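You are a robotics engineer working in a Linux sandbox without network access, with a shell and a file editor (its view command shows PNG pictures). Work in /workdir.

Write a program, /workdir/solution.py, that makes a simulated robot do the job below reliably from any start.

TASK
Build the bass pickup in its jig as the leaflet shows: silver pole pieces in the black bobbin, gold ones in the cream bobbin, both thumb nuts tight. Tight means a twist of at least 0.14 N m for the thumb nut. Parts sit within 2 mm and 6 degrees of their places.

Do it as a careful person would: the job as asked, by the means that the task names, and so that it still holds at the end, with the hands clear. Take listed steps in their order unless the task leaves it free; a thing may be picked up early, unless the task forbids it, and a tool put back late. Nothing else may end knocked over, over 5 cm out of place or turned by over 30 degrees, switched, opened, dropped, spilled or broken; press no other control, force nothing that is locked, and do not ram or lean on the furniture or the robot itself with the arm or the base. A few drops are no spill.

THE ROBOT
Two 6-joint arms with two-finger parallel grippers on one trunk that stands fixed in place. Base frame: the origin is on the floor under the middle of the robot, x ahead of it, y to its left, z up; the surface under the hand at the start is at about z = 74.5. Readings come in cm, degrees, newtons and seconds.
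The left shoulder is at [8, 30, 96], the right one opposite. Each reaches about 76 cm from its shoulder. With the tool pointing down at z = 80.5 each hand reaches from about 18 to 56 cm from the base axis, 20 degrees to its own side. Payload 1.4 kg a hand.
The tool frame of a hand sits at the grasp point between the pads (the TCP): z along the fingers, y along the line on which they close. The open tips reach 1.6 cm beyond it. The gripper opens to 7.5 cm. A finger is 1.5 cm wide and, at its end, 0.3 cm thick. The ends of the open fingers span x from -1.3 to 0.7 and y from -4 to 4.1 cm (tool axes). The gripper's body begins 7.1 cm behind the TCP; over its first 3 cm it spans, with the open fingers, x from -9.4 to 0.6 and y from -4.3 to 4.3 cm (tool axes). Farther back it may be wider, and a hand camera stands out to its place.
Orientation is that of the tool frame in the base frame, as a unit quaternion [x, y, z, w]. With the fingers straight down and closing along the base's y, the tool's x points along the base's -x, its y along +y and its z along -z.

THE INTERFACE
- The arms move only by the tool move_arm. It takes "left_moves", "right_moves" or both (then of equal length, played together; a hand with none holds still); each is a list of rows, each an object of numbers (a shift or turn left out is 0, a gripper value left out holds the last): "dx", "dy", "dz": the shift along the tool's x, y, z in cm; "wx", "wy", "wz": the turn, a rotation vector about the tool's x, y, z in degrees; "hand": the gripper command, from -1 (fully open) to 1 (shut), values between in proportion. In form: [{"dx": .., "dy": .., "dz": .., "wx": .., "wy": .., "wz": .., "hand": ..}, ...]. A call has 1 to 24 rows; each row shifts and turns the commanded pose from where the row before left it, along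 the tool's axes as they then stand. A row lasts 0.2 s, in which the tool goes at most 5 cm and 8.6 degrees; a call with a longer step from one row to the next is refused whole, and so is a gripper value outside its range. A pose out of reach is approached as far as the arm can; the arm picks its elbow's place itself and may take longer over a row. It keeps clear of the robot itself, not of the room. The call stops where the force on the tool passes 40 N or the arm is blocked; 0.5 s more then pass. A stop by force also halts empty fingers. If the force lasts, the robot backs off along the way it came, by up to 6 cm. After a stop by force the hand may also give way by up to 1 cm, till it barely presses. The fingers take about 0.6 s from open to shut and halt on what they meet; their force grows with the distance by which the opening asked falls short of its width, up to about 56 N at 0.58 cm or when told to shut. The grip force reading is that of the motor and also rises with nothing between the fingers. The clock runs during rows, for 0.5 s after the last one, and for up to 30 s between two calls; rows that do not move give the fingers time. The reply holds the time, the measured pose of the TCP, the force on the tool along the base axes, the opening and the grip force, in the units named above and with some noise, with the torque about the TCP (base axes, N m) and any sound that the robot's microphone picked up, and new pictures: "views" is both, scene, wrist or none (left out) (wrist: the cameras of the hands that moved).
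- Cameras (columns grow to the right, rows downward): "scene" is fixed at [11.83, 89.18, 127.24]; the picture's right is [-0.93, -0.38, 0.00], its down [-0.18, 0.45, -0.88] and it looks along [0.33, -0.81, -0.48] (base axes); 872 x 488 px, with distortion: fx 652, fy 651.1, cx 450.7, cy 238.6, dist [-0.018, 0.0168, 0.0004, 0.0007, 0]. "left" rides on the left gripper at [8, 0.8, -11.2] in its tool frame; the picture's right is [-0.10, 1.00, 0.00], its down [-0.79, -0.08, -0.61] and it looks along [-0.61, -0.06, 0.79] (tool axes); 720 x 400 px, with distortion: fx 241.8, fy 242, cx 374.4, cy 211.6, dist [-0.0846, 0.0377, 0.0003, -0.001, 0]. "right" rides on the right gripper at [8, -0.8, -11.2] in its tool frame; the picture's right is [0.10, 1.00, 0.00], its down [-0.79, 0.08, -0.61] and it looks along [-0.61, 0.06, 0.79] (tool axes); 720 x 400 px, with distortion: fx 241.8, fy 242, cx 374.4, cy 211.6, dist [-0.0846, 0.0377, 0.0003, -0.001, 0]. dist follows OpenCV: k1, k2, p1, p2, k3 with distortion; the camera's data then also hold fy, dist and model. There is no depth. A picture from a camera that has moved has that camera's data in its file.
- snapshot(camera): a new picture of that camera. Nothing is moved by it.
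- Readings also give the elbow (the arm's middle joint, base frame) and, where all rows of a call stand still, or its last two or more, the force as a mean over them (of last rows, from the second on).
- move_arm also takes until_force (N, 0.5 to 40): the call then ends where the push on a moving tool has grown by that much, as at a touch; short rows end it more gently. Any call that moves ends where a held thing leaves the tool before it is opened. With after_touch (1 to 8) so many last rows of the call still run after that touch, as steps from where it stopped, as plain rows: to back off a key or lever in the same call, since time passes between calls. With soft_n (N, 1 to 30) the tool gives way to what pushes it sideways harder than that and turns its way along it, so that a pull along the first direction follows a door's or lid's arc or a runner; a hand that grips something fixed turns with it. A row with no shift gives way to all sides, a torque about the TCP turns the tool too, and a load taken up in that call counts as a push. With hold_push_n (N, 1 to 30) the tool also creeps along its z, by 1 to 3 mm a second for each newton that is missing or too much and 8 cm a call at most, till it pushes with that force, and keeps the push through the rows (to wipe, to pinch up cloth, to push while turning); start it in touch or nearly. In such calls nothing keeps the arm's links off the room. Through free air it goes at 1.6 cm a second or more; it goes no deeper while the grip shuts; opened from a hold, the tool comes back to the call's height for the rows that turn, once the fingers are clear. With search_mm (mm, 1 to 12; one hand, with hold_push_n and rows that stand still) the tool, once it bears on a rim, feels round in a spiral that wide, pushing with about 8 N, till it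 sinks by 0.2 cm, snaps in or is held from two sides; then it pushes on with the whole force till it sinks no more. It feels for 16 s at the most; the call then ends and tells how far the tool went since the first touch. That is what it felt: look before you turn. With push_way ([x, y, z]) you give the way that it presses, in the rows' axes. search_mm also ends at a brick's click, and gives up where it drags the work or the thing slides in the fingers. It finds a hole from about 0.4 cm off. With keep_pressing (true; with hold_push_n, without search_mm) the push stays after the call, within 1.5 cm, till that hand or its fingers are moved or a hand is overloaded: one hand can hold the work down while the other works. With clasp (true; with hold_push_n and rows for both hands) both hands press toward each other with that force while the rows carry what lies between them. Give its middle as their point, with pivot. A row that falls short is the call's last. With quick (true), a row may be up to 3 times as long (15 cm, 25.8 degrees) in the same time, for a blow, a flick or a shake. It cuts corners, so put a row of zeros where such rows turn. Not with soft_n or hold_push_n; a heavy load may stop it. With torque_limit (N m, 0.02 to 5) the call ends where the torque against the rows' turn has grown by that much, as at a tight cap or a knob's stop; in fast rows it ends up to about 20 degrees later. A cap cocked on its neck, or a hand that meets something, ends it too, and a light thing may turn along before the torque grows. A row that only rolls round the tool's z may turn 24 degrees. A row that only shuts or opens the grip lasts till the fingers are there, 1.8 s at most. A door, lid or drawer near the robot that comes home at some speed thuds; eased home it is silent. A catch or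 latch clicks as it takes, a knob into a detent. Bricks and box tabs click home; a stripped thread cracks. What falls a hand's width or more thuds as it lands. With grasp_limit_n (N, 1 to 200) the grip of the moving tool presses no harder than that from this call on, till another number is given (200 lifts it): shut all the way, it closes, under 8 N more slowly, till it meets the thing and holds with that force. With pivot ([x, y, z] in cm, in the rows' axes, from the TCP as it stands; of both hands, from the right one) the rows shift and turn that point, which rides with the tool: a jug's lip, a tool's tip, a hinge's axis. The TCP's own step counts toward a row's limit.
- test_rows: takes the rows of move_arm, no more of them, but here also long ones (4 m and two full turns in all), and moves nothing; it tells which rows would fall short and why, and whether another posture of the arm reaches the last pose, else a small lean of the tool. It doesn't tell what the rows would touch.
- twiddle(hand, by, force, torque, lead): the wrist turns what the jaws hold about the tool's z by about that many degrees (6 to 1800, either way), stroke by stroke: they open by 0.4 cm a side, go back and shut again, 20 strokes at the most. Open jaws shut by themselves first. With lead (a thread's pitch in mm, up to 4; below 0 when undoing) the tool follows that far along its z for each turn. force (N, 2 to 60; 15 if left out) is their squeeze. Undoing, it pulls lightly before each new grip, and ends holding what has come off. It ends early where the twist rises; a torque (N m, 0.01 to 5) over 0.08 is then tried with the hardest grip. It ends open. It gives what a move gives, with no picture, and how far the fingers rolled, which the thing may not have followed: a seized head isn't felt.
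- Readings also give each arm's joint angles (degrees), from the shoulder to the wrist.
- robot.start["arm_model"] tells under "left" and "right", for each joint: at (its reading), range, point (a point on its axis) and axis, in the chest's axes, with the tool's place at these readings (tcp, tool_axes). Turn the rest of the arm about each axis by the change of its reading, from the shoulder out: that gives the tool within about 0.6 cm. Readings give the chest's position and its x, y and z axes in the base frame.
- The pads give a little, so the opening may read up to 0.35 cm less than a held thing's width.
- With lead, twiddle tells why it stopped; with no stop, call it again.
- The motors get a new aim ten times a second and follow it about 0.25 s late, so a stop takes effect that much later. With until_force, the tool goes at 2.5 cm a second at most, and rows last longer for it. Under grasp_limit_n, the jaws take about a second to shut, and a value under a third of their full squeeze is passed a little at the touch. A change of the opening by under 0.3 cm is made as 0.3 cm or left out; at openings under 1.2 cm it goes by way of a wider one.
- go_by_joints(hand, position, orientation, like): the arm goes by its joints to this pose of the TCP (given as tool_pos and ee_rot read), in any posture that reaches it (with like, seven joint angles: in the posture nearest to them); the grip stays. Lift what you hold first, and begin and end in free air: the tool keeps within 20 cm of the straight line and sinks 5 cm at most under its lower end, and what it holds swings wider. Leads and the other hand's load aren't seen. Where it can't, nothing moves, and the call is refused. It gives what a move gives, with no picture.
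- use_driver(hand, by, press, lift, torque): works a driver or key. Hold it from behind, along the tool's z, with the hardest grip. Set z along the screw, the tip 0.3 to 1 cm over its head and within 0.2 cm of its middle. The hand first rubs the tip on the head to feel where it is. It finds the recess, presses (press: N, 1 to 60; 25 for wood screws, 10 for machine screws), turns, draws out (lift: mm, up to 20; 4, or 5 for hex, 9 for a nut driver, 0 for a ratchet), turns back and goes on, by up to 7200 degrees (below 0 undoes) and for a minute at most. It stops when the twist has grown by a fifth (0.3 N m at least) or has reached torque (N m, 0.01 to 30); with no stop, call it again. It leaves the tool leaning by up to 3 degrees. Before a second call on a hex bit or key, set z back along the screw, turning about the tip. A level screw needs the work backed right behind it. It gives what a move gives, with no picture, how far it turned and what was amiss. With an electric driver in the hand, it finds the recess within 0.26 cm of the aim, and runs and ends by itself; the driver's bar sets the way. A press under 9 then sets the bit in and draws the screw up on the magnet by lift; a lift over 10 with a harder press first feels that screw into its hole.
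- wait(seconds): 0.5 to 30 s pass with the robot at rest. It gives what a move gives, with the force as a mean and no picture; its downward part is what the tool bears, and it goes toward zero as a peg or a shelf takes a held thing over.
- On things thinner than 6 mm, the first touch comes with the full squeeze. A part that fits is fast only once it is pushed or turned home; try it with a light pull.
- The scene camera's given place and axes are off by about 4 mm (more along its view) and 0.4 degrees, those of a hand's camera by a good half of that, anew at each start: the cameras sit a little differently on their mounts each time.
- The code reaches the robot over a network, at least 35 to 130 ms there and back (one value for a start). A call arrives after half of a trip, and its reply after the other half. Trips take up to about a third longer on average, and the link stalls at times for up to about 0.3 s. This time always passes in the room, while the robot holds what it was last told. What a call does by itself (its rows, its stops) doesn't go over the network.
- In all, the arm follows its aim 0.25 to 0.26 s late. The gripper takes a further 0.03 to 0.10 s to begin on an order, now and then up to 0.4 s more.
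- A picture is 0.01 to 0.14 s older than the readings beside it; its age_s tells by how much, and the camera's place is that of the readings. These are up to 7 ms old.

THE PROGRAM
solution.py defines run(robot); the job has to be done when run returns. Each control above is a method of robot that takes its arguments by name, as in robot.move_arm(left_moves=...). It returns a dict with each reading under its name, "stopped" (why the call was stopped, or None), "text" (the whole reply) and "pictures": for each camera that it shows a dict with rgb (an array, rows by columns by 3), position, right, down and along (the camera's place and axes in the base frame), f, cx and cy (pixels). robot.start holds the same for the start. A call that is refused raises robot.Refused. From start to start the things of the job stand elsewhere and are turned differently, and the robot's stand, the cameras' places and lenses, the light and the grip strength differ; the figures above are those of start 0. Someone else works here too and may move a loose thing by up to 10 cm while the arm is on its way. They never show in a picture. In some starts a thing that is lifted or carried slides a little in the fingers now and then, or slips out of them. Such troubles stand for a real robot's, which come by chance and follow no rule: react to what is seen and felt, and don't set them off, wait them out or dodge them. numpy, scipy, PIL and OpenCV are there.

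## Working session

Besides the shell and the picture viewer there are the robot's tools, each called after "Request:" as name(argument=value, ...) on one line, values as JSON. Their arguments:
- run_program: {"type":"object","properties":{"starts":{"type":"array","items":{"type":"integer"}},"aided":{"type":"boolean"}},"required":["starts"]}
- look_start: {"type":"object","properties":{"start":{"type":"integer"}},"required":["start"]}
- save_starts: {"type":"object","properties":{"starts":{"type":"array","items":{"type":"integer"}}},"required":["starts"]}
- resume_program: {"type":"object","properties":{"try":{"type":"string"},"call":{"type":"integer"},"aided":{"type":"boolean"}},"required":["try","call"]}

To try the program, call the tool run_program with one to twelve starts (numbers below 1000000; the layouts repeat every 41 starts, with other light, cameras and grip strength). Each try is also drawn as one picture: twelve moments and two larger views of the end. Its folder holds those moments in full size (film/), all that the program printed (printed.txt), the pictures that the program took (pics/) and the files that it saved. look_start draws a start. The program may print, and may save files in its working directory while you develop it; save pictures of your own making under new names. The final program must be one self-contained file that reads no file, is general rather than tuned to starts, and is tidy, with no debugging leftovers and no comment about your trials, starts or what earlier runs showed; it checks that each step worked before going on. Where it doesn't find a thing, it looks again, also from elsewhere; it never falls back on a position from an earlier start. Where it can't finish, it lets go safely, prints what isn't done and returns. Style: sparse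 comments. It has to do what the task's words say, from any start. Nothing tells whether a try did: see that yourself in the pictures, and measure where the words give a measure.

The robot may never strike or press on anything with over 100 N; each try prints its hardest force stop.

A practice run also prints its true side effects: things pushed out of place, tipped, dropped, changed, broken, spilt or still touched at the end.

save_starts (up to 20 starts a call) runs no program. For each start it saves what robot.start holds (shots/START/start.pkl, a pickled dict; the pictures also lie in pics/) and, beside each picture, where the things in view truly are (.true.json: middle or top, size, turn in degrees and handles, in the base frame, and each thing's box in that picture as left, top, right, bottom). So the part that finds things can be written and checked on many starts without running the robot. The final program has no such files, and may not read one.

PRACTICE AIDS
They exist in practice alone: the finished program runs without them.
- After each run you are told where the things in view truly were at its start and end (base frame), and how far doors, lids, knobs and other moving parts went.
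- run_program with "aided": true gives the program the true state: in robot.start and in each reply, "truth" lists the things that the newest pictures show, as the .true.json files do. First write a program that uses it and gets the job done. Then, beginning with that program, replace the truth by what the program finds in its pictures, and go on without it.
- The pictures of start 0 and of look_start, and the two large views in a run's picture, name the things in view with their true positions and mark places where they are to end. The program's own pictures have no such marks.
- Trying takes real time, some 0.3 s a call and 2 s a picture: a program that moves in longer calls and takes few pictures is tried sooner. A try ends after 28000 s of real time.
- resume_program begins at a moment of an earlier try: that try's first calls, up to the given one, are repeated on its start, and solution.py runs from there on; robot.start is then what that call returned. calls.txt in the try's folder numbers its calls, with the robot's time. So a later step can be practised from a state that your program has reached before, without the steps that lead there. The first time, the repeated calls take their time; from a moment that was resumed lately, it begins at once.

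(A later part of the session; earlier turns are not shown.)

```bash
cd /workdir; cat src/board.py src/room.py src/plan.py src/rig.py
```

```text
from edges import *

# The work frame lies on the felt in the middle of the board, with x toward the leaflet.
FELT_HEIGHT, TABLE, PLATE = 75.4, -0.9, 2.3
BOARD = ((-13.5, -31.0, TABLE), (13.5, 31.0, 0.0))
RACKS = [((-7.5, 11.5, 0.0), (-4.5, 28.5, 0.8)), ((-7.5, -29.1, 0.0), (-4.5, -11.5, 0.8))]
JIG, JIG_RIM = ((-4.41, -8.52, 0.0), (4.41, 8.52, 2.05)), ((-4.02, -8.03, 1.6), (4.02, 8.03, PLATE))
FELT, LABEL = ((-13.09, -30.6, -0.2), (13.09, 30.6, 0.0)), rectangle(-13.02, -11.19, -7.5, 7.5, 0.0)
RACK_HOLES = np.concatenate([circle((-6.0, s * (14 + 4.2 * k), 0.8), 0.516, 10) for s in (1, -1) for k in range(4)])


def board_edges(view, reach):
    """Points of the board's model, and the places and normals of their edges in the picture."""
    eye = view.T[:3, 3]
    E = np.concatenate([box_outline(eye, *FELT, 0.0, 0.6) * [[1], [1], [-1]], LABEL, box_outline(eye, *RACKS[0]), box_outline(eye, *RACKS[1]),
                        box_outline(eye, *JIG, 0.28, 0.25), box_outline(eye, *JIG_RIM, 0.0, 0.25)])
    beyond = E[:, 0] + 0.15 * E[:, 2]
    E = E[~np.any([hits_box(eye, beyond, lo, hi, 5) for lo, hi in RACKS + [JIG, JIG_RIM]], 0)]
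    found = []
    for edges, gate in [(E, felt_border)] + [(RACK_HOLES, hole_border)] * (reach < 5):
        uv, n, ok = in_picture(view, edges)
        if ok.any():
            off, contrast = seek(view, uv[ok], n[ok], reach, gate)
            found.append(np.c_[edges[ok, 0], uv[ok] + off[:, None] * n[ok], n[ok]][contrast > 0])
    found = np.concatenate(found) if found else np.zeros((0, 7))
    return found[:, :3], found[:, 3:5], found[:, 5:]


def shifted(T, x):
    return frame(rot(x[:3]) @ T[:3, :3], T[:3, 3] + x[3:6])


def fit_camera(view, spread, reach, measure=board_edges):
    """Moves the view onto the measured edges. Gives the change (turn, shift, zoom), its covariance and the edges that agree."""
    start, zoom, prior = view.T, view.f, np.linalg.inv(spread)
    x, H, agree = np.zeros(7), prior, 0

    def place(x):
        view.T, view.f = shifted(start, x), zoom * (1 + x[6] / 100)

    reaches = [r for r in (45, 32, 22, 15, 10, 7, 4.5) if r < 1.4 * reach] + [3, 2]
    for r in reaches:
        P, q, n = measure(view, r)
        if len(P) < 8:
            continue

        def misses(x):
            place(x)
            return ((view.project(P) - q) * n).sum(1)

        for scale in (0.5, 0.3, 0.2, 0.2):
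            e = misses(x)
            J = np.stack([misses(x + d) - e for d in 0.01 * np.eye(7)], 1) / 0.01
            w = 1 / (1 + (e / (scale * r)) ** 2) / max(1.0, r / 2)
            H = J.T @ (J * w[:, None]) + prior
            x = x - np.linalg.solve(H, J.T @ (w * e) + prior @ x)
        agree = int((np.abs(misses(x)) < 0.6).sum())
    return x, np.linalg.inv(H), agree


def find_board(view):
    """The work frame in the base frame, from the green felt in a picture; None if it is not there."""
    gx, gy = np.meshgrid(np.arange(-5.0, 115.0, 0.5), np.arange(-95.0, 95.0, 0.5))
    uv = view.project(np.stack([gx, gy, 0 * gx + FELT_HEIGHT], -1), view.given)
    c = view.sample(view.img, uv)
    seen = (uv > 0).all(-1) & (uv < [view.w, view.h]).all(-1)
    felt, wood = np.float32(is_felt(c) & seen), np.float32(is_wood(c) & seen)
    kx, ky = np.meshgrid(np.arange(-37.0, 37.1, 0.5), np.arange(-37.0, 37.1, 0.5))
    best = (0.0,)

    def share(mask, region):
        return cv2.filter2D(mask, -1, np.float32(region / region.sum()), borderType=cv2.BORDER_CONSTANT)

    for yaw in range(-90, 90, 3):
        a = math.radians(yaw)
        d = np.maximum(np.abs(kx * math.cos(a) + ky * math.sin(a)) - 13.1, np.abs(ky * math.cos(a) - kx * math.sin(a)) - 30.6)
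        score = share(felt, d < 0) * share(wood, (d > 0) & (d < 3)) ** 2 * (np.hypot(gx, gy) < 85)
        k = np.argmax(score)
        best = max(best, (score.flat[k], yaw, gx.flat[k], gy.flat[k]))
    if best[0] < 0.08:
        return None
    fits, zoom = [], view.f
    for yaw in (best[1], best[1] + 180):
        view.T, view.f = inv(frame(rot([0, 0, yaw]), (*best[2:], FELT_HEIGHT))) @ view.given, zoom
        agree = fit_camera(view, np.diag([1, 1, 3, 3, 3, 1, 0.3]) ** 2, 30)[2]
        fits.append((agree, view.T, view.f))
    agree, view.T, view.f = max(fits, key=lambda fit: fit[0])
    B = view.given @ inv(view.T)
    return frame(rot([0, 0, rotvec(B[:3, :3])[2]]), (*B[:2, 3], FELT_HEIGHT)) if agree > 120 else None
from shapes import *


def raised(T, dz):
    return frame(None, (0, 0, dz)) @ T


# Sections of a finger: z, back edge, thickness.
FINGER_SECTIONS = [(1.6, -0.6, 0.3), (1.2, -0.9, 0.34), (0.8, -1.25, 0.4), (0.4, -1.6, 0.46), (0.0, -1.9, 0.52), (-0.6, -2.4, 0.62),
                   (-1.3, -3.05, 0.75), (-2.3, -3.9, 1.1), (-3.3, -5.0, 1.5), (-4.2, -6.2, 1.85), (-5.5, -9.4, 2.4)]
SECTIONS = np.array(FINGER_SECTIONS).T
FINGER_POINTS = np.array([(x, y, z) for z, back, thick in FINGER_SECTIONS for x in np.linspace(0.65, back, 4)
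                          for y in (0.0, 0.3 + (thick - 0.3) * (1 - 0.6 * (0.65 - x) / (0.65 - back)))])
TIP_POINTS = np.array([(x, s * np.interp(-z, -SECTIONS[0], SECTIONS[2]), z) for z in np.arange(1.6, -0.3, -0.15) for s in (1, -1)
                       for x in np.linspace(0.65, np.interp(-z, -SECTIONS[0], SECTIONS[1]), 3)])
BODY_POINTS = np.concatenate([lattice(np.linspace(-9.4, 0.7, 6), np.linspace(-4.3, 4.3, 6), [-7.0, -10.0]),
                              lattice([-14.0, -9.0, -4.4, -1.4], [-3.0, 0.0, 3.0], [-14.0, -17.0, -20.0]),
                              lattice([7.4, 9.0, 10.7], [-2.1, -0.7, 0.7, 2.1], [-10.3, -13.2]), lattice([2.0, 3.5, 5.0, 6.5], [0.0], [-11.0])])


def finger_points(*widths):
    return np.concatenate([(FINGER_POINTS + [0, w / 2, 0]) * [1, s, 1] for w in widths for s in (1, -1)])


POSTS = [((-1.0, y - 7, 70.0), (13.0, y + 7, 104.0)) for y in (30, -30)]


def support(x, y):
    """The height of the table, the board and its fittings."""
    z = np.full(np.shape(x), TABLE, np.float32)
    for lo, hi in [BOARD] + RACKS + [JIG, JIG_RIM]:
        z[(x > lo[0]) & (x < hi[0]) & (y > lo[1]) & (y < hi[1])] = hi[2]
    return z


class Room:
    """Height maps of all that the hands must keep clear of, grown sideways by each of MARGINS."""

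    CELL, CORNER, MARGINS = 0.125, np.array([-60.0, -75.0]), (0.14, 0.4, 1.0)

    def __init__(self, board):
        x, y = np.meshgrid(*(np.arange(c, -c, self.CELL) for c in self.CORNER), indexing="ij")
        bx, by = move(board, np.stack([x, y, 0 * x], -1)).transpose(2, 0, 1)[:2]
        leaflet = np.clip(2.0 * (x - 17.6) + TABLE, TABLE, 27.0) * (np.abs(y) < 33)
        shirt = np.clip(1.3 * (12.0 - np.hypot(x - 1.0, y - 52.0)) + TABLE, TABLE, 8.8)
        beam = np.where((bx < BEAM[1][0]) & (np.abs(by) < BEAM[1][1]), BEAM[1][2] - FELT_HEIGHT, TABLE)
        posts = np.where((np.hypot(bx - 6, np.abs(by) - 30) < 6.5) | (np.hypot(bx + 4, by) < 6), 50.0, TABLE)
        piano = np.where((y < -58) & (x > -6), 30.0, TABLE)
        self.fixed = np.float32(np.max([support(x, y), np.where(leaflet > 0, leaflet, TABLE), shirt, beam, posts, piano], 0))
        self.update([])

    def update(self, things):
        z = self.fixed.copy()
        for shape, T in things:
            for solid in shape.solids:
                P = move(T, solid.points)
                cells = np.int32(np.round((P[:, 1::-1] - self.CORNER[::-1]) / self.CELL))
                lo = np.maximum(cells.min(0), 0)
                patch = z[lo[1]:cells[:, 1].max() + 1, lo[0]:cells[:, 0].max() + 1]
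                if patch.size:
                    mask = cv2.fillConvexPoly(np.zeros(patch.shape, np.uint8), cv2.convexHull(cells - lo), 1) > 0
                    patch[mask] = np.maximum(patch[mask], P[:, 2].max())
        sizes = [2 * round(m / self.CELL) + 1 for m in self.MARGINS]
        self.maps = [cv2.dilate(z, cv2.getStructuringElement(cv2.MORPH_ELLIPSE, (n, n))) for n in sizes]

    def gaps(self, T, P, levels):
        """For poses T, the least height of the points P over the maps of these levels."""
        W = P @ np.swapaxes(T[..., :3, :3], -1, -2) + T[..., None, :3, 3]
        cell = np.clip(np.rint((W[..., :2] - self.CORNER) / self.CELL).astype(int), 0, np.array(self.fixed.shape) - 1)
        return [(W[..., 2] - self.maps[k][cell[..., 0], cell[..., 1]]).min(-1) for k in levels]

    def crowding(self, T, width, spare, least=0.04):
        """What it costs that hands at poses T, shut on this width or opened by spare, are near something; inf if they touch."""
        tight, = self.gaps(T, finger_points(width, width + spare), [0])
        easy, = self.gaps(T, finger_points(width + 2 * spare), [1])
        body, = self.gaps(T, BODY_POINTS, [2])
        return np.where((tight > least) & (body > 0.6 + 2 * least), 1.0 * (easy < 0) + np.maximum(0.2 - tight, 0) * 3 + np.maximum(2 - body, 0), np.inf)

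    def clearance(self, T, width, load=None):
        return self.gaps(T, np.concatenate([finger_points(width), BODY_POINTS] + ([] if load is None else [load])), [2])[0]
from detect import *


def turns(axis, angles):
    return np.array([frame(rot(np.multiply(axis, a))) for a in angles])


def on_pad(P):
    """Whether points (tool axes) lie on the inner face of a finger."""
    return (P[..., 2] < 1.6) & (P[..., 2] > -1.5) & (P[..., 0] < 0.65) & (P[..., 0] > np.interp(-P[..., 2], -SECTIONS[0], SECTIONS[1]))


class Grasps:
    """Ways to hold a part, and the turns that leave it looking the same.

    Each has a tool pose in the part's frame, a width, a cost, and the step (tool axes) that draws the fingers out of holes.
    """

    def __init__(self, rows, alike):
        self.poses, self.widths, self.costs, self.exits = (np.array(column) for column in zip(*rows))
        self.alike = alike


def round_grasps(width, span, heights, deepest, leans):
    """The pads lie along the axis, between the ends of span; the tips reach no more than deepest past it if the part lies."""
    axis = np.outer(np.linspace(*span, 40), [0, 0, 1])
    for lean in leans:
        R = tool(0, lean)
        pad, way = R @ [0, 0, 1.05], np.sign(lean)
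        past = (way * (FINGER_POINTS @ R.T - pad)[:, 0]).max()
        for back in [0.0] + [past - deepest] * int(20 < abs(lean) < 160 and past > deepest + 0.05):
            for height in heights:
                G = frame(R, np.array([-way * back, 0, height]) - pad)
                touch = on_pad(move(inv(G), axis)).mean() * (span[1] - span[0])
                if touch > 0.45:
                    yield G, width, 2.5 * max(1.0 - touch, 0) + back, np.zeros(3)


def end_grasps(length, offsets):
    """The pads close on the ends of a round part that lies."""
    for way, offset in lattice((1, -1), offsets):
        R = rot([90 * way, 0, 0])
        yield frame(R, -R @ [offset, 0, 1.35]), length, 0.5 + abs(offset), np.zeros(3)


def side_grasps(across, bottom):
    """The pads close across the width."""
    for lean, offset in lattice(np.arange(-45, 46, 7.5), (0, 1.5, -1.5, 3, -3)):
        R = tool(90, lean)
        G = frame(R, (0, offset - (R @ [0, 0, 1.2])[1], bottom - (FINGER_POINTS @ R.T)[:, 2].min()))
        yield G, across, abs(lean) / 60 + (offset / 2.2) ** 2, np.zeros(3)


def face_grasps():
    """The pads close on the faces of a bobbin that stands on its side with its x upward."""
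    for G, width, cost, step in side_grasps(1.3, 0.1):
        for turn in HALF_TURN:
            yield frame(LYING) @ turn @ G, width, cost, step


def hole_grasps(top, rows):
    """The front corners of the fingers dip into the outer holes of a row and pinch what lies between them."""
    for lean, x in lattice(np.arange(20, 56, 5), rows):
        R, slope = tool(0, lean), math.tan(math.radians(lean))
        depth = min(0.4, 0.95 / (slope + 1 / slope))
        corner = np.array([x + depth * (slope - 1 / slope) / 2, 0, top - depth])
        yield frame(R, corner - R @ [0.65, 0, 1.6]), 4.7, 4 * (0.4 - depth), R.T @ [0, 0, 0.9]


SPINS, HALF_TURN = turns([0, 0, 1], range(0, 360, 10)), turns([0, 0, 1], (0, 180))
BOTH_ENDS = turns([0, 1, 0], (0, 180))
GRASPS = {"pole": Grasps([*round_grasps(0.95, (-1.0, 1.0), (-0.1, 0.3, 0.6, 0.9, 1.2), 0.38, range(-90, 91, 5)), *end_grasps(2.2, [0])],
                         (BOTH_ENDS[:, None] @ SPINS).reshape(-1, 4, 4)),
          "nut": Grasps([*round_grasps(2.15, (0.5, 1.5), (0.7, 0.95, 1.2, 1.5), 0.8, range(-175, 181, 5)), *end_grasps(3.0, (0, 0.6, -0.7))], SPINS),
          "bobbin": Grasps([*side_grasps(2.2, -0.3), *hole_grasps(0.65, [0])], (BOTH_ENDS[:, None] @ HALF_TURN).reshape(-1, 4, 4)),
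          "cover": Grasps([*side_grasps(5.35, -0.1), *hole_grasps(1.05, [ROW, -ROW])], HALF_TURN)}
FACE_GRASPS = Grasps(face_grasps(), np.eye(4)[None])


def all_costs(arm, room, grasps, at, spare=0.7, least=0.04):
    """The costs and the tool's poses for a part at this pose, by the part's turns and the grasps."""
    T = at @ grasps.alike[:, None] @ grasps.poses
    cost = np.where((T[..., 2, 2] < -0.4) & (np.abs(T[..., 2, 1]) < 0.75), 0.0, np.inf)
    on = np.isfinite(cost)
    sight = unit(placed(T[on], arm.mount[None, :3, 3])[:, 0] - at[:3, 3])[:, 2]
    cost[on] = arm.strain(T[on]) + 3 * T[on][:, 2, 1] ** 2 + 2 * np.maximum(T[on][:, 2, 2] + 0.85, 0) + 3 * np.maximum(0.7 - sight, 0) ** 2
    for width in np.unique(grasps.widths):
        on = (cost < 12) & (grasps.widths == width)
        if on.any():
            cost[on] += room.crowding(T[on], width, spare, least)
    return np.where(cost < 12, cost, np.inf), T


def reach_costs(*args, **options):
    """The least cost of each grasp, and the tool's pose for it."""
    cost, T = all_costs(*args, **options)
    best = cost.argmin(0), np.arange(cost.shape[1])
    return cost[best], T[best]
from plan import *

HANDS = tuple(SIDE)
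SURVEYS = [((-20, -7, 6), (-32, -16, 0, 16, 32), 24, 0), ((-26, -13, 0, 13), (-40, -24, -8, 8, 24, 40), 20, 25),
           ((-21, -10, 1, 12), (-44, -31, -18, -6, 6, 18, 31, 44), 17, -25)]


class Trouble(Exception):
    """A step did not go as planned."""


class Rig:
    """The robot at its table: both arms and the way from place to place."""

    def __init__(self, robot):
        self.robot = robot
        self.board = find_board(View(robot.start["pictures"]["scene"]))
        self.room = Room(self.board)
        self.arms = {hand: Arm(robot, hand, self.board) for hand in HANDS}
        for hand, arm in self.arms.items():
            arm.look(robot.start["pictures"][hand])
            arm.sync()
        self.busy, self.surveys = set(HANDS), 0

    def use(self, hand):
        """Gives this arm, with the other one out of the way."""
        for other in self.busy - {hand}:
            self.park(self.arms[other])
        if hand not in self.busy:
            self.arms[hand].sync()
        self.busy = {hand}
        return self.arms[hand]

    def park(self, arm):
        s = SIDE[arm.hand]
        self.travel(arm, inv(self.board) @ frame(tool(40 * s, 0), (23, 44 * s, 99)))

    def travel(self, arm, goal, load=None, opening=None):
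        """Up, across by the joints at a height that is clear, and down."""
        start = arm.pose
        for height in np.arange(min(start[2, 3], goal[2, 3]), 32, 1.5):
            stops = [arm.joints_for(raised(T, max(height - T[2, 3], 0))) for T in (start, goal)]
            across = np.array([arm.tool_at(q) for q in self.between(arm, *stops, 3.0)])
            if self.room.clearance(across, max(arm.width, opening or 0), load).min() > 1.5:
                break
        path = [arm.q]
        for T in self.steps(start, max(height - start[2, 3], 0)):
            path.append(arm.joints_for(T))
        options = {} if opening is None else {"openings": {len(path) - 1: opening}, "grasp_limit_n": 200}
        path += self.between(arm, path[-1], stops[1], 7.0)
        path += [arm.joints_for(T) for T in self.steps(goal, max(height - goal[2, 3], 0))[-2::-1] + [goal]]
        stopped = arm.follow(path[1:], **options)
        if stopped:
            raise Trouble(stopped)

    @staticmethod
    def steps(T, rise):
        n = math.ceil(rise / 2.0)
        return [raised(T, rise * (k + 1) / n) for k in range(n)]

    @staticmethod
    def between(arm, a, b, step):
        span = np.linalg.norm(forward(arm.hand, a)[:3, 3] - forward(arm.hand, b)[:3, 3])
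        n = max(1, math.ceil(max(np.abs(b - a).max(), 2 * span) / step))
        return [a + (b - a) * (k + 1) / n for k in range(n)]

    def viewpoints(self, hand, target, distance, turn=0.0):
        """Poses from which the hand's camera has the target in free sight, the best first."""
        arm, back = self.arms[hand], inv(self.board)
        toward = np.asarray(target, float)[:2] - move(back, (6.0, 30.0 * SIDE[hand], 0))[:2]
        yaw, lean, far, row = lattice(np.arange(-60, 61, 15), np.arange(-20, 66, 5), [1, 1.2, 1.45, 1.75], [-0.3, -0.42, -0.55]).T
        T = np.tile(np.eye(4), (len(yaw), 1, 1))
        T[:, :3, :3] = Rotation.from_euler("ZY", np.c_[math.degrees(math.atan2(toward[1], toward[0])) + yaw, -lean], True).as_matrix() @ DOWN
        sight = np.einsum("nij,nj->ni", T[:, :3, :3] @ arm.mount[:3, :3], unit(np.c_[0 * row, row, 1 + 0 * row]))
        T[:, :3, 3] = target - distance * far[:, None] * sight - T[:, :3, :3] @ arm.mount[:3, 3]
        cost = 0.3 * arm.strain(T) + np.abs(yaw - turn) / 30 + 6 * (1 + sight[:, 2]) + 2.5 * (far - 1) + 3 * np.abs(row + 0.42)
        cost[self.room.clearance(T, FULL_OPENING) < 2.5] = np.inf
        order = [k for k in np.argsort(cost) if np.isfinite(cost[k])]
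        return T[order], cost[order]

    def view_from(self, arm, pose):
        try:
            self.travel(arm, pose, opening=FULL_OPENING)
        except Trouble as trouble:
            print("On the way to a viewpoint:", trouble)
        return arm.look()

    def survey(self):
        """Pictures of the whole table from both hands, each time from other places."""
        xs, ys, distance, turn = SURVEYS[self.surveys % len(SURVEYS)]
        self.surveys += 1
        targets = [(x, y, 0) for k, y in enumerate(ys) for x in xs[::1 if k % 2 else -1]]
        options = {hand: [self.viewpoints(hand, target, distance, turn * SIDE[hand]) for target in targets] for hand in HANDS}
        costs = {hand: np.array([np.min(cost, initial=np.inf) for _, cost in options[hand]]) for hand in HANDS}
        views = []
        for hand in HANDS:
            arm = self.use(hand)
            for k in np.flatnonzero(costs[hand] < np.minimum(*costs.values()) + 1.5)[::int(SIDE[hand])]:
                views.append(self.view_from(arm, options[hand][k][0][0]))
        return views
```

```bash
cd /workdir; cat src/bench.py
```

```text
from rig import *

STOCK = ((COVER, 1), (BOBBIN, 2), (NUT, 2), (POLE, 8))


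def truth(bench, shape, T): return bench.robot.error(shape, T)  # dev
class Part:
    """A part's pose is None while it is lost, and sharp once it has been measured from near by."""

    def __init__(self, shape):
        self.shape, self.pose, self.paleness = shape, None, 0.0
        self.sharp, self.fitted, self.failures = False, False, 0


def backed(T, distance):
    """The pose drawn back upward in the plane of its fingers."""
    return frame(None, distance * unit([0, 0, 1] - T[2, 1] * T[:3, 1])) @ T


def spread_in(R, turn, shift):
    """A covariance of turns and shifts that are given along the axes R."""
    both = np.kron(np.eye(2), R)
    return both @ np.diag(np.r_[turn, shift]) ** 2 @ both.T


class Bench(Rig):
    """Finding, taking and setting down the parts."""

    def __init__(self, robot):
        super().__init__(robot)
        self.parts = [Part(shape) for shape, count in STOCK for _ in range(count)]
        self.studs = [frame(None, (0, y, PLATE + 0.65)) for y in (-STUD, STUD)]
        self.held, self.holder, self.in_hand, self.held_width = None, None, None, 0.0
        self.exit, self.alike = np.eye(4), None
        self.misses, self.chance = [], np.random.default_rng(0)

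    def things(self, but=None, near=None):
        found = [(p.shape, p.pose) for p in self.parts if p is not but and p is not self.held and p.pose is not None] + [RAILS_AT]
        return [(shape, T) for shape, T in found if near is None or np.linalg.norm(T[:3, 3] - near[:3, 3]) < shape.radius + 7]

    def map_room(self, but=None):
        self.room.update(self.things(but) + [(STUD_POST, T) for T in self.studs])

    def take_stock(self, views, wanted=None):
        """Looks in the views for the wanted part, or for all that are lost."""
        evidence = Evidence(views, self.board)
        for thing in self.things():
            evidence.explain(*thing)
        for shape, _ in STOCK:
            lost = [p for p in self.parts if p.shape is shape and p.pose is None and wanted in (None, p)]
            for part, T in zip(lost, evidence.find(shape, len(lost), self.things(), self.misses) if lost else []):
                part.pose, part.sharp = T, wanted is part or shape is POLE and abs(T[2, 2]) > 0.9
                part.paleness = paleness(shape, T, views) if shape in (POLE, BOBBIN) else 0.0
                note("found", shape.name, T[:3, 3], T[:3, 2], "%.2f" % part.paleness, truth(self, shape, T))
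        self.map_room()

    def views_of(self, targets, distance, turns):
        """Pictures of the targets from these sides, by the hand that sees them better."""
        views = []
        for target, turn in zip(targets, turns):
            options = {hand: self.viewpoints(hand, target, distance, turn) for hand in HANDS}
            hand = min(HANDS, key=lambda h: np.min(options[h][1], initial=np.inf) + 1.5 * (h not in self.busy))
            if len(options[hand][0]):
                views.append(self.view_from(self.use(hand), options[hand][0][0]))
        return views

    def look_for(self, part):
        """Seeks a part at the place where it was last, and then farther round it."""
        place, views = np.r_[part.pose[:2, 3], 0.5], []
        for shifts, turns in (([(0, 0, 0)] * 2, (-35, 35)), ([(7, 7, 0), (7, -7, 0), (-7, -7, 0), (-7, 7, 0)], (0, 0, 0, 0))):
            views += self.views_of(place + shifts, 20, np.add(turns, self.chance.normal() * 10 * min(part.failures, 2)))
            part.pose = None
            self.take_stock(views, part)
            if part.pose is not None:
                part.sharp = np.linalg.norm(part.pose[:2, 3] - place[:2]) < 6
                return
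        raise Trouble(f"a {part.shape.name} is lost")

    def refit(self, part, views, reach=0.6):
        """Measures a part anew where it rests. Tells whether it is there."""
        spread = spread_in(np.eye(3), (0.5, 0.5, 4), (reach / 2, reach / 2, 0.02))
        others = self.things(part, part.pose)
        T, _, share = max((fit_part(part.shape, part.pose, spread, views, r, others) for r in (0.1, reach)), key=lambda fit: fit[2])
        note("  refit", part.shape.name, "share %.2f" % share, twist(T, part.pose), [v.agree for v in views], truth(self, part.shape, T))
        if share > 0.22:
            part.pose = T
        return share > (0.22 if reach < 0.5 else 0.3)

    def spots(self, part, toward, count=5):
        """Free, flat places where a part can be set down."""
        self.map_room(part)
        size = part.shape.radius
        P = move(inv(self.board), lattice(np.arange(28, 54, 2.0), np.arange(-46, 47, 2.0), [FELT_HEIGHT]))
        ring = np.concatenate([circle(np.zeros(3), r, 16)[:, 0] for r in np.linspace(0.1, 1, 5)])
        ground, around = support(P[:, 0], P[:, 1]), P[:, None] + ring * (size + 0.6)
        flat = np.ptp(support(around[..., 0], around[..., 1]), axis=1) < 0.01
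        T = np.array([frame(None, (*p[:2], z)) for p, z in zip(P, ground)])
        free = flat & (ground < 0.1) & (self.room.gaps(T, ring * (size + 1.2), [1])[0] > -1.0)
        roomy = sum(np.maximum(self.room.gaps(T, ring * (size + more), [2])[0], -2) for more in (1, 3, 6))
        cost = np.linalg.norm(P - toward, axis=1) / 20 + np.abs(move(self.board, P)[:, 0] - 42) / 8 - roomy / 2 - ground
        chosen = []
        for k in np.flatnonzero(free)[np.argsort(cost[free])]:
            if len(chosen) < count and all(np.linalg.norm(T[k, :3, 3] - other[:3, 3]) > 12 for other in chosen):
                chosen.append(T[k])
        return chosen

    def rests(self, part, toward, ways):
        """Poses in which the part may be set down on its way."""
        return [spot @ raised(way, -move(way, part.shape.points)[:, 2].min()) for spot in self.spots(part, toward) for way in ways]

    def route(self, part, goal):
        """The first leg of a part's best way to its goal: the hand, its pose at the part, the grasps, the one to use, and where to go."""
        shape, grasps = part.shape, GRASPS[part.shape.name]
        halfway, on_side = (part.pose[:3, 3] + goal[:3, 3]) / 2, shape is BOBBIN and abs(part.pose[2, 2]) < 0.5
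        self.map_room(part)

        def costs(at):
            return np.array([reach_costs(arm, self.room, grasps, at)[0] for arm in self.arms.values()])

        if on_side:
            part.pose = max(part.pose @ grasps.alike, key=lambda T: T[2, 0] + 0.1 * unit(T[:3, 3]) @ T[:3, 2])
            grasps = FACE_GRASPS
        start = costs(part.pose) + grasps.costs + [[0.3 * (hand not in self.busy)] for hand in HANDS]
        start += self.chance.random(start.shape) * min(part.failures, 3)
        if on_side:
            # Let go at this slant, it falls flat.
            targets = self.rests(part, halfway, SPINS[::3] @ frame(rot([0, -45, 0])))
            total = start + [costs(at) for at in targets]
        else:
            end = costs(goal) + np.where(grasps.exits.any(1) | (shape is not BOBBIN), 0, np.inf)
            targets, total = [goal], (start + end)[None]
        if not on_side and total.min() > REGRASP + 1:
            ways = {NUT: [np.eye(4), *SPINS[::3] @ frame(NUT_LYING)], POLE: [np.eye(4), *SPINS[:18:3] @ frame(LYING)]}.get(shape, SPINS[:18:3])
            rests = self.rests(part, halfway, ways)
            there = np.array([costs(at) for at in rests])
            last = (there + end + grasps.costs).min((1, 2)) + REGRASP
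            more = np.array([((c + there + grasps.costs).min((1, 2)) + last).min() for c in there]) + REGRASP
            targets, total = targets + rests, np.r_[total, start + there + np.minimum(last, more)[:, None, None]]
        if not np.isfinite(total.min()):
            raise Trouble(f"no way to take the {shape.name}")
        leg, hand, k = np.unravel_index(total.argmin(), total.shape)
        arm = self.arms[HANDS[hand]]
        note("route", shape.name, part.pose[:3, 3], arm.hand, "cost %.1f direct %.1f start %.1f" % (total.min(), total[0].min(), start[hand, k]), "to", targets[leg][:3, 3], targets[leg][:3, 2], "G", rotvec(DOWN @ grasps.poses[k][:3, :3]).round(), grasps.poses[k][:3, 3])
        return arm, reach_costs(arm, self.room, grasps, part.pose)[1][k], grasps, k, targets[leg]

    def pick(self, part, arm, T, grasps, number):
        self.use(arm.hand)
        self.map_room(part)
        grasp, self.alike = inv(part.pose) @ T, grasps.alike
        width, self.exit = grasps.widths[number], frame(None, grasps.exits[number])
        in_holes = grasps.exits[number].any()
        spare = 0.65 if in_holes else next((s for s in (1.8, 1.4, 1.0) if self.room.gaps(T, finger_points(width + s), [1])[0] > 0), 0.8)
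        self.map_room()
        self.travel(arm, backed(T @ self.exit, 2.0 if in_holes else part.shape.size[2] / 2 + 2.5), opening=width + spare)
        stops, views = [grasp @ self.exit] * int(in_holes) + [grasp], []
        for k in range(8):
            views.append(arm.look())
            if not self.refit(part, views[-1:], 0.3 if k else 0.6):
                self.give_up(part, arm, "is not where it was")
            off = twist(part.pose @ stops[0], arm.pose)
            note("  off", off, arm.q)
            if np.linalg.norm(off[3:5]) < 0.17 + 0.03 * k and abs(off[5]) < 0.11 + 0.03 * k + 0.2 * (len(stops) - 1):
                stops.pop(0)
                if not stops:
                    break
            if k == 7 or arm.line(part.pose @ stops[0], 1.0):
                self.give_up(part, arm, "cannot be reached")
        if part.shape in (POLE, BOBBIN):
            before, part.paleness = part.paleness, (part.paleness + 2 * paleness(part.shape, part.pose, views)) / 3
            note("  paleness %.2f -> %.2f" % (before, part.paleness))
            if before * part.paleness < 0:
                self.withdraw(arm)
                raise Trouble(f"the {part.shape.name} is of the other colour")
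        arm.grip(0, GRIP[part.shape.name])
        note("  closed", arm.width, width)
        if not width - 0.45 < arm.width < width + 0.3:
            self.misses.append(part.pose[:3, 3])
            arm.grip(width + spare)
            self.give_up(part, arm, "was missed by the fingers")
        view = arm.look()
        centred = frame(None, -view.tool[:3, 1] * move(inv(view.tool), part.pose[:3, 3])[1] * (part.shape in (POLE, NUT)))
        part.pose = centred @ part.pose
        self.refit(part, [view], 0.3)
        self.held, self.holder, self.in_hand, self.held_width = part, arm, inv(view.tool) @ part.pose, arm.width
        note("  in hand", self.in_hand[:3, 3], self.in_hand[:3, 2])
        self.map_room()
        self.check(arm.line(backed(arm.pose, 2.5), 1.0))

    def give_up(self, part, arm, why):
        part.sharp = False
        self.withdraw(arm)
        raise Trouble(f"the {part.shape.name} {why}")

    def check(self, stopped=None):
        """Makes sure that the part is still in the hand."""
        if self.holder.width < self.held_width - 0.4 or stopped:
            raise Trouble(stopped or "the part slipped out")

    def see_held(self):
        """Measures where the part sits in the fingers; how far it is from the camera cannot be seen."""
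        arm, shape = self.holder, self.held.shape
        view = arm.look()
        T = view.tool @ self.in_hand
        sight, others = unit(T[:3, 3] - view.T[:3, 3]), self.things(near=T)
        spread = spread_in(view.tool[:3, :3], (0.7, 1.0 if shape in (POLE, NUT) else 3.0, 0.7), (0, 0, 0))
        spread[3:, 3:] = 0.12 ** 2 * (np.eye(3) - 0.97 * np.outer(sight, sight))
        fits = [fit_part(shape, T, spread, [view], 0.3, others)]
        fits += [fit_part(shape, T, spread, [view], 0.1, others), fit_part(shape, T, 6 * spread, [view], 0.65, others)]
        T = fits[np.argmax([fit[2] - handicap for fit, handicap in zip(fits, (0, 0.03, 0.12))])][0]
        note("  held", shape.name, "shares", np.array([f[2] for f in fits]), twist(inv(view.tool) @ T, self.in_hand), view.agree, truth(self, shape, T))
        self.in_hand = inv(view.tool) @ T

    def carry(self, target, height):
        """Brings the held part to this height over its target. Gives the pose that it is to take there."""
        arm, shape = self.holder, self.held.shape
        grasps = Grasps([(inv(self.in_hand), self.held_width, 0.0, None)], self.alike)
        cost, T = reach_costs(arm, self.room, grasps, target, spare=0.4, least=-0.25)
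        note("carry cost", cost)
        if not np.isfinite(cost[0]):
            raise Trouble(f"the {shape.name} sits badly in the hand")
        self.travel(arm, raised(T[0], height), move(self.in_hand, shape.points))
        self.check()
        return T[0] @ self.in_hand

    def lower(self, pose):
        """Moves the held part onto this pose and lets go."""
        arm = self.holder
        for height in (0.6, -0.1):
            self.see_held()
            goal = raised(pose, height) @ inv(self.in_hand)
            self.check(arm.line(goal, 0.5, free=height > 0))
            note("  lower", twist(arm.pose, goal))
        self.release(pose)

    def release(self, pose):
        arm, part = self.holder, self.held
        arm.grip(self.held_width + 0.7)
        part.pose, part.sharp, self.held = pose, False, None
        self.withdraw(arm)
        self.map_room()

    def withdraw(self, arm):
        out = arm.pose @ self.exit
        arm.follow([arm.joints_for(backed(out, height)) for height in (0, 0.6, 1.2, 1.9, 2.6)])

    def set_down(self):
        """Frees the hand: a part that is still held is put on a free spot just as it sits in the fingers."""
        arm, part = self.holder, self.held
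        arm.grip(0, GRIP[part.shape.name])
        if arm.width > self.held_width - 0.4:
            arm.line(raised(arm.pose, 2.0))
            load = move(self.in_hand, part.shape.points)
            now = frame((arm.pose @ self.in_hand)[:3, :3]) @ inv(self.in_hand)
            low = min(move(now, load)[:, 2].min(), move(now, finger_points(arm.width))[:, 2].min() - 0.1)
            poses = np.array([raised(spot, -low) @ turn @ now for spot in self.spots(part, arm.pose[:3, 3]) for turn in SPINS])
            goal = poses[np.argmin(arm.strain(poses) + arm.strain(raised(poses, 3.0)) + self.room.crowding(raised(poses, 0.3), arm.width, 0.7))]
            self.travel(arm, raised(goal, 1.5), load)
            arm.look()
            arm.line(goal, 0.5, free=False)
        self.release(arm.pose @ self.in_hand)

    def fetch(self, part, goal):
        """Ends with the part in a hand that can put it at its goal."""
        pale = part.paleness > 0
        for _ in range(5):
            for _ in range(2):
                if not part.sharp:
                    self.look_for(part)
            if pale != (part.paleness > 0):
                raise Trouble(f"the {part.shape.name} is of the other colour")
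            *grasp, target = self.route(part, goal)
            self.pick(part, *grasp)
            if target is goal:
                return
            self.lower(self.carry(target, 1.5))
        raise Trouble(f"the {part.shape.name} cannot be taken the right way")


REGRASP = 2.0
GRIP = {"pole": 25, "nut": 25, "bobbin": 20, "cover": 20}
```

```bash
cd /workdir; cat src/job.py src/xp.py; cat lg
```

```text
from bench import *

NUT_HOME, PITCH, RUN_DOWN, FIRM, ATTEMPTS = 4.1, 0.07, 6.5 * 360, 0.22, 8
SEATED = {"bobbin": 0.1, "pole": 0.2, "cover": 0.18, "nut": 0.2}
TURNING = Grasps(round_grasps(2.15, (0.5, 1.5), (1.2, 1.4), 9.0, range(-30, 51, 5)), SPINS)


def resampled(poses, step):
    """Poses along a turn, about step degrees apart."""
    gap = np.linalg.norm(twist(poses[1], poses[0])[:3])
    shares = np.linspace(0, len(poses) - 1, 1 + math.ceil(gap * (len(poses) - 1) / step))[:-1]
    return [shifted(poses[int(s)], s % 1 * twist(poses[int(s) + 1], poses[int(s)])) for s in shares] + [poses[-1]]


class Job(Bench):
    turned = 0.0

    def find_studs(self):
        views = self.views_of([T[:3, 3] * [1, 0.5, 1] for T in self.studs for _ in range(2)], 15, (-40, 40, 40, -40))
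        for k, T in enumerate(self.studs):
            self.studs[k], _, share = fit_part(STUD_POST, T, spread_in(np.eye(3), [0.1] * 3, (0.1, 0.1, 0.01)), views, 0.18, self.things(near=T))
            note("stud", self.studs[k][:3, 3], share, self.robot.plate())

    @property
    def plate(self):
        a, b = (T[:3, 3] for T in self.studs)
        return frame(rot([0, 0, math.degrees(math.atan2(a[0] - b[0], b[1] - a[1]))]), (*(a + b)[:2] / 2, PLATE))

    def see_in_jig(self, part, seat, guesses):
        """Measures a part that has been let go in the jig, starting from guesses (pose, play of turns, play of shifts)."""
        views = self.views_of([seat[:3, 3]] * 2, 16, (-40, 40))
        others = self.things(part, seat)
        fits = [fit_part(part.shape, T, spread_in(np.eye(3), turn, shift), views, 2 * max(shift), others) for T, turn, shift in guesses]
        T, _, share = fits[np.argmax([fit[2] - 0.04 * (k > 0) for k, fit in enumerate(fits)])]
        note("  in jig", twist(T, seat), np.array([f[2] for f in fits]), truth(self, part.shape, T))
        if share < 0.25:
            raise Trouble(f"the {part.shape.name} is not where it was put")
        part.pose, part.sharp = T, True
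        self.map_room()
        if T[2, 3] > seat[2, 3] + SEATED[part.shape.name]:
            raise Trouble(f"the {part.shape.name} is not down in its place")

    def guide(self, poses):
        """Leads the held part slowly through these poses, as far as what it meets lets it."""
        arm = self.holder
        corners = [arm.pose] + [T @ inv(self.in_hand) for T in poses]
        path = []
        for a, b in zip(corners, corners[1:]):
            d = twist(b, a)
            n = 1 + int(np.linalg.norm(d[3:]) / 0.15 + np.linalg.norm(d[:3]) / 2)
            path += [arm.joints_for(shifted(a, d * (k + 1) / n)) for k in range(n)]
        self.check(arm.follow(path, free=False))

    def fit_bobbin(self, part, x):
        """Dips one corner into the pocket, slides it against the end rail and then the near rail, and lets the rest drop in."""
        seat = self.plate @ frame(None, (x, 0, 0.65))
        corner = frame(None, (-1.1, -4.4, -0.65))

        def dipped(x, y, z, pitch, roll):
            return seat @ corner @ frame(rot([pitch, -roll, 0]), (x, y, z)) @ inv(corner)

        start = dipped(-0.4, 0.5, 0.6, 2.5, 10)
        self.fetch(part, start)
        way_up = inv(start) @ self.carry(start, 2.0)
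        for height in (0.7, 0.0):
            self.see_held()
            self.check(self.holder.line(raised(start, height) @ way_up @ inv(self.in_hand), 0.5))
        self.see_held()
        self.guide([dipped(*step) @ way_up for step in ((0.3, 0.5, 0.55, 2.5, 10), (0.3, 0.5, 0.12, 2.5, 10), (0.25, -0.4, 0.12, 2.5, 10),
                                                        (0.2, -0.3, 0.12, 0, 10), (-0.3, -0.15, 0, 0, 10), (-0.2, -0.1, 0, 0, 5))])
        self.release(seat)
        guesses = [(seat, (0.2, 0.3, 0.4), (0.06, 0.06, 0.015)), (raised(seat, 0.35), (1, 3, 2), (0.3, 0.3, 0.15))]
        guesses += [(raised(seat, 0.2) @ frame(rot([0, s, 0])), (0.5, 1.5, 1), (0.25, 0.1, 0.04)) for s in (11, -11)]
        guesses += [(raised(seat, 0.17) @ frame(rot([s, 0, 0])), (0.2, 0.3, 0.4), (0.06, 0.2, 0.015)) for s in (2.3, -2.3)]
        self.see_in_jig(part, seat, guesses)

    def rest_on_rim(self, view, pose):
        """Corrects the part's place in the hand, given that it stands on the rim at the height of pose."""
        shape, T = self.held.shape, view.tool @ self.in_hand
        sight, others = T[:3, 3] - view.T[:3, 3], self.things(near=T)
        starts = [frame(None, way * (pose[2, 3] - T[2, 3]) / way[2]) @ T for way in (sight, np.array([0, 0, 1.0]))]
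        fits = [fit_part(shape, start, spread_in(np.eye(3), [0.7] * 3, (0.15, 0.15, 0.03)), [view], 0.28, others) for start in starts]
        on_rim = max(fits, key=lambda fit: fit[2])[0]
        note("  on rim", np.array([f[2] for f in fits]), twist(on_rim, T), truth(self, shape, on_rim))
        self.in_hand = inv(view.tool) @ on_rim

    def engage(self, pose, mouths, depth):
        """Lowers the held part from this pose, at which it just meets its mates at the mouths, till it is on or in them."""
        arm, shape, rim = self.holder, self.held.shape, mouths[0][2]

        def tips():
            return move(self.in_hand @ inv(pose), mouths)

        def sink(by):
            arm.sink(tips().mean(0), rim - by)
            self.check()
            return rim - move(arm.pose, tips().mean(0))[2]

        self.see_held()
        self.check(arm.line(raised(pose, 0.55) @ inv(self.in_hand), 0.7))
        if shape is not COVER:
            # The camera cannot tell how far the part stands out of the fingers; a touch beside the mouth does.
            self.see_held()
            arm.aim(tips(), np.add(mouths, (0, 0.42, 0)), 0.1)
            reached = sink(0.6)
            if reached > 0.4:
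                reached = sink(1.1)
            note("  touch %.2f" % reached)
            self.rest_on_rim(arm.look(), pose)
            sink(-0.5)
        for _ in range(10):
            self.see_held()
            left = arm.aim(tips(), mouths)
            first = sink(0.5)
            if (first > 0.12 or shape is NUT) and sink(depth + 0.15) < depth - 0.15:
                note("  wiggle", rim - move(arm.pose, tips().mean(0))[2])
                self.guide([frame(None, (x, y, -depth - 0.1)) @ pose for x, y in ((0.15, 0), (0, 0.15), (-0.15, 0), (0, -0.15), (0, 0))])
            view = arm.look()
            T = view.tool @ self.in_hand
            spread = spread_in(np.eye(3), [0.7] * 3, (0.04, 0.04, 0.3))
            inside, _, share = fit_part(shape, frame(T[:3, :3], (*pose[:2, 3], T[2, 3])), spread, [view], 0.4, self.things(near=T))
            felt, seen = pose[2, 3] - T[2, 3], pose[2, 3] - inside[2, 3]
            note("  peck left %.2f d1 %.2f felt %.2f seen %.2f share %.2f" % (left, first, felt, seen, share), "T", twist(T, pose), truth(self, shape, pose), arm.q)
            if felt > 0.3 and seen > 0.3:
                self.in_hand = inv(view.tool) @ inside
                return
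            self.rest_on_rim(view, pose)
            sink(-0.5)
        raise Trouble(f"the {shape.name} will not go on")

    def fit_pole(self, part, x, y):
        bobbin = next(p for p in self.parts if p.shape is BOBBIN and (p.paleness > 0) == (x > 0))
        mouth = move(bobbin.pose, (0, y, 0.65))
        goal = frame(None, mouth + (0, 0, 0.3))
        self.fetch(part, goal)
        pose = raised(self.carry(goal, 2.3), 0.8)
        self.engage(pose, [mouth], 0.7)
        seat = raised(pose, -1.3)
        self.release(seat)
        self.see_in_jig(part, seat, [(seat, [0.5] * 3, (0.04, 0.04, 0.03)), (raised(seat, 0.6), [2] * 3, (0.05, 0.05, 0.3))])

    def fit_cover(self, part):
        seat = raised(self.plate, 1.0)
        goal = raised(seat, 0.8)
        self.fetch(part, goal)
        pose = raised(self.carry(goal, 2.3), 0.5)
        self.engage(pose, [T[:3, 3] + (0, 0, 0.65) for T in self.studs], 0.55)
        self.release(seat)
        self.see_in_jig(part, seat, [(seat, [0.3] * 3, (0.06, 0.06, 0.03)), (raised(seat, 0.7), [4] * 3, (0.2, 0.2, 0.4))])

    def fit_nut(self, part, number):
        stud = self.studs[number]
        if np.linalg.norm(part.pose[:2, 3] - stud[:2, 3]) > 0.3 or part.pose[2, 3] > NUT_HOME + 0.7 or not part.sharp:
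            goal = raised(stud, 1.55)
            self.fetch(part, goal)
            pose = raised(self.carry(goal, 2.0), 0.6)
            self.engage(pose, [stud[:3, 3] + (0, 0, 0.65)], 0.6)
            self.release(raised(pose, -0.6))
            self.see_in_jig(part, part.pose, [(part.pose, [1.0] * 3, (0.06, 0.06, 0.15))])
        self.tighten(part)

    def strokes(self, part):
        """For each hand that can turn the nut, the tool's poses along its best stroke; the better hand comes first."""
        self.map_room(part)
        found = []
        for arm in self.arms.values():
            cost, T = all_costs(arm, self.room, TURNING, frame(None, (*part.pose[:2, 3], NUT_HOME)), 0.9)
            best = (-np.inf,)
            for steps in range(2, 13):
                runs = np.array([np.roll(cost, -k, 0) for k in range(steps + 1)])
                worth = math.log(steps) - 0.25 * runs.max(0) - 0.25 * runs.mean(0) - 0.3 * TURNING.costs
                first, k = np.unravel_index(worth.argmax(), worth.shape)
                if worth[first, k] > best[0]:
                    best = (worth[first, k], arm, [T[(first + n) % len(SPINS), k] for n in range(steps, -1, -1)])
            found += [best] * (len(best) > 1)
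        self.map_room()
        return [way[1:] for way in sorted(found, key=lambda way: -way[0])]

    def turn(self, arm, stroke, height, force):
        """One stroke at the nut. Gives the angle and the twist that was felt at its end."""
        start = raised(stroke[0], height)
        for _ in range(2):
            if np.linalg.norm(twist(start, arm.pose)[3:]) > 0.17:
                arm.line(start)
        start = arm.pose
        arm.grip(0, force)
        if not 1.8 < arm.width < 2.4:
            arm.grip(3.1)
            self.withdraw(arm)
            raise Trouble("the fingers missed the nut")
        stopped = arm.follow([arm.joints_for(raised(T, height - 0.2)) for T in resampled(stroke, 7.5)[1:]], free=False)
        angle, felt = -twist(arm.pose, start)[2], arm.reply[arm.hand + "_wrist_torque"][2]
        note("  stroke %.0f" % angle, force, arm.reply[arm.hand + "_wrist_torque"], arm.reply[arm.hand + "_ft_force"], arm.width, arm.reply[arm.hand + "_grip_force"],
             twist(start, raised(stroke[0], height))[3:], twist(arm.pose, raised(stroke[-1], height))[2:], self.robot.nut(start))
        arm.grip(3.1)
        if stopped:
            self.withdraw(arm)
            raise Trouble(stopped)
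        return angle, felt

    def tighten(self, part):
        """Runs the nut down, then grips harder till the twist is well above what is asked."""
        for arm, stroke in self.strokes(part):
            self.use(arm.hand)
            self.exit = np.eye(4)
            self.travel(arm, raised(stroke[0], 3.0), opening=3.1)
            arm.look()
            force, twists = 33, []
            for count in range(200):
                height = max(0.4 - PITCH * self.turned / 360, 0)
                arm.follow([arm.joints_for(raised(T, height + 0.1)) for T in resampled(stroke, 7.5)[-2:0:-1]] * (count > 0)
                           + [arm.joints_for(raised(stroke[0], height + 0.1 + h)) for h in (2, 1)] * (count == 0) + [arm.joints_for(raised(stroke[0], height))])
                if count % 5 == 0 or count == 1:
                    self.refit(part, [arm.look()], 0.3)
                angle, felt = self.turn(arm, stroke, height, force)
                self.turned += angle
                part.pose[2, 3] = NUT_HOME + height
                if self.turned > RUN_DOWN:
                    twists.append(felt)
                    if len(twists) > 1 and np.mean(twists[-2:]) > FIRM or len(twists) > 7:
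                        break
                    force += 6 * (felt < FIRM)
            self.withdraw(arm)
            home = frame(None, (*part.pose[:2, 3], NUT_HOME))
            self.see_in_jig(part, home, [(home, [0.5] * 3, (0.06, 0.06, 0.15))])
            if np.mean(twists[-2:]) > FIRM:
                self.turned = 0.0
                return
        raise Trouble("the nut does not feel tight")

    def choose(self, shape, shade):
        """The next part of this shape to try: pale for a shade of 1, dark for -1, any for 0."""
        loose = [p for p in self.parts if p.shape is shape and not p.fitted]
        for _ in range(3):
            known = [p for p in loose if p.pose is not None]
            doubt = -0.3 if len(known) == len(loose) else 0.0
            right = [p for p in known if p.paleness * shade >= 0] or [p for p in known if p.paleness * shade > doubt]
            if right:
                return min(right, key=lambda p: (p.pose[2, 3] < PLATE, p.failures, -p.paleness * shade))
            if len(known) == len(loose):
                max(known, key=lambda p: p.paleness * shade).pose = None
            self.take_stock(self.survey())
        raise Trouble(f"no {shape.name} is to be found")

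    def attempt(self, shape, shade, fit, *place):
        for _ in range(ATTEMPTS):
            part = None
            try:
                if self.held:
                    self.set_down()
                part = self.choose(shape, shade)
                fit(part, *place)
                part.fitted = True
                return True
            except Trouble as trouble:
                print("Trying again:", trouble)
                if part:
                    part.failures += 1
        return False

    def steps_left(self):
        steps = [("cream bobbin", BOBBIN, 1, self.fit_bobbin, ROW), ("black bobbin", BOBBIN, -1, self.fit_bobbin, -ROW)]
        for name, shade, x in (("gold", -1, ROW), ("silver", 1, -ROW)):
            steps += [(f"{name} pole {k + 1}", POLE, shade, self.fit_pole, x, y) for k, y in enumerate(HOLE_ROW)]
        steps += [("cover", COVER, 0, self.fit_cover)] + [(f"thumb nut {k + 1}", NUT, 0, self.fit_nut, k) for k in (0, 1)]
        return steps[sum(p.fitted for p in self.parts):]
import sys,pickle,time,os,traceback
from dbg import *
from job import *
class Wrap:
    """practice wrapper: counts calls, keeps the newest truth"""
    def __init__(s,robot,calls=0,B=None):
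        s.robot=robot; s.start=robot.start; s.calls=calls; s.truth=robot.start.get('truth') or []; s.Refused=robot.Refused; s.B=B; s.time=0; s.pics=0
        s.out=sys.stdout; sys.stdout=open('log.txt','w',buffering=1); s.note_truth()
        for name in ('move_arm','snapshot','go_by_joints','twiddle','wait','test_rows'):
            def wrap(f,name=name):
                def g(**kw):
                    r=f(**kw); s.calls+=1; s.last=r; s.time=r.get('time_s',s.time); s.pics+=name=='snapshot'
                    if r.get('truth'): s.truth=r['truth']; s.note_truth()
                    if r.get('stopped'): print('!! stopped',r['stopped'],s.calls)
                    if 'sound' in r.get('text',''): print('!! ',[l for l in r['text'].split('\n') if 'sound' in l],s.calls)
                    return r
                return g
            setattr(s,name,wrap(getattr(robot,name)))
    def note_truth(s):
        if s.B is None and any(t['name']=='pickup kit board' for t in s.truth): s.B=true_board(s.truth)
    def error(s,shape,T):
        c=[(move(inv(s.B),t['centre'])-T[:3,3],t['tilt'],(t['yaw']-rotvec(s.B[:3,:3])[2])%180-90) for t in s.truth if SH.get(t['name']) is shape] if s.B is not None else []
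        if not c: return '#%d'%s.calls
        d,tilt,yaw=min(c,key=lambda c:np.linalg.norm(c[0])); return 'TRUE%s t%d y%.0f #%d'%(d,tilt,yaw,s.calls)
    def nut(s,T):
        c=[(move(inv(s.B),t['centre']),t['yaw']) for t in s.truth if t['name']=='thumb nut'] if s.B is not None else []
        return min(c,key=lambda c:np.linalg.norm(c[0]-T[:3,3])) if c else None
    def plate(s):
        if s.B is None: return
        return [(move(inv(s.B),t['centre']),t['yaw']) for t in s.truth if t['name']=='pickup baseplate']
def save(job,name):
    x=job.robot; room=job.room; job.room=None
    for o in (job,*job.arms.values()): o.robot=None
    for a in job.arms.values(): a.reply={k:v for k,v in a.reply.items() if k!='pictures'}
    pickle.dump((job,x.calls,x.B,[p.shape.name for p in job.parts]),open(name+'.state','wb'))
    for o in (job,*job.arms.values()): o.robot=x
    job.room=room
def play(j,stop=99):
    try:
        for name,*step in j.steps_left()[:stop]:
            print('>>>',name)
            ok=j.attempt(*step); n=sum(p.fitted for p in j.parts)
            print('<<<',name,ok,'call',j.robot.calls,'t %.0f'%j.robot.time,'cpu %.0f'%time.process_time(),time.strftime('%H:%M'))
            if not ok: break
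            save(j,'s%02d'%n)
        else:
            if stop==99:
                for a in j.arms.values(): j.park(a)
    except Exception: traceback.print_exc(file=sys.stdout)
    sys.stdout=j.robot.out; print('fitted',sum(p.fitted for p in j.parts),'failures',sum(p.failures for p in j.parts),'calls',j.robot.calls)
def begin(robot):
    keep_views(); j=Job(Wrap(robot)); j.take_stock(j.survey()); j.find_studs(); save(j,'s00'); return j
def restore(robot,f):
    job,calls,B,names=pickle.load(open(f,'rb')); x=Wrap(robot,calls,B) if robot else None
    for o in (job,*job.arms.values()): o.robot=x
    for p,n in zip(job.parts,names): p.shape={s.name:s for s in (POLE,NUT,BOBBIN,COVER)}[n]
    job.room=Room(job.board); job.map_room()
    return job
def keep_views():
    old=Arm.look
    def look(s,picture=None):
        v=old(s,picture); v.truth=s.robot.truth; v.hand=s.hand; v.q=s.q; dumpv([v],'v%04d.view'%s.robot.calls); return v
    Arm.look=look
def dumpv(views,f):
    imgs=[v.img for v in views]
    for v in views: v.img=None
    pickle.dump(views,open(f,'wb'))
    for v,i in zip(views,imgs): v.img=i
def loadv(f):
    V=pickle.load(open(f,'rb'))
    for v in (V if isinstance(V,list) else [V]): v.img=cv2.GaussianBlur(v.rgb.astype(np.float32),(0,0),.6)
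    return V
#!/bin/bash
# lg run[_startN] [pattern] [width]
for d in $(ls -d /workdir/runs/$1 /workdir/runs/$1_start* 2>/dev/null); do echo "== ${d##*/}"
if [ -n "$2" ]; then grep -v "    aim" $d/log.txt | grep -E "$2" | cut -c1-${3:-200}; else grep -v "    aim" $d/log.txt | cut -c1-200; fi; done
```

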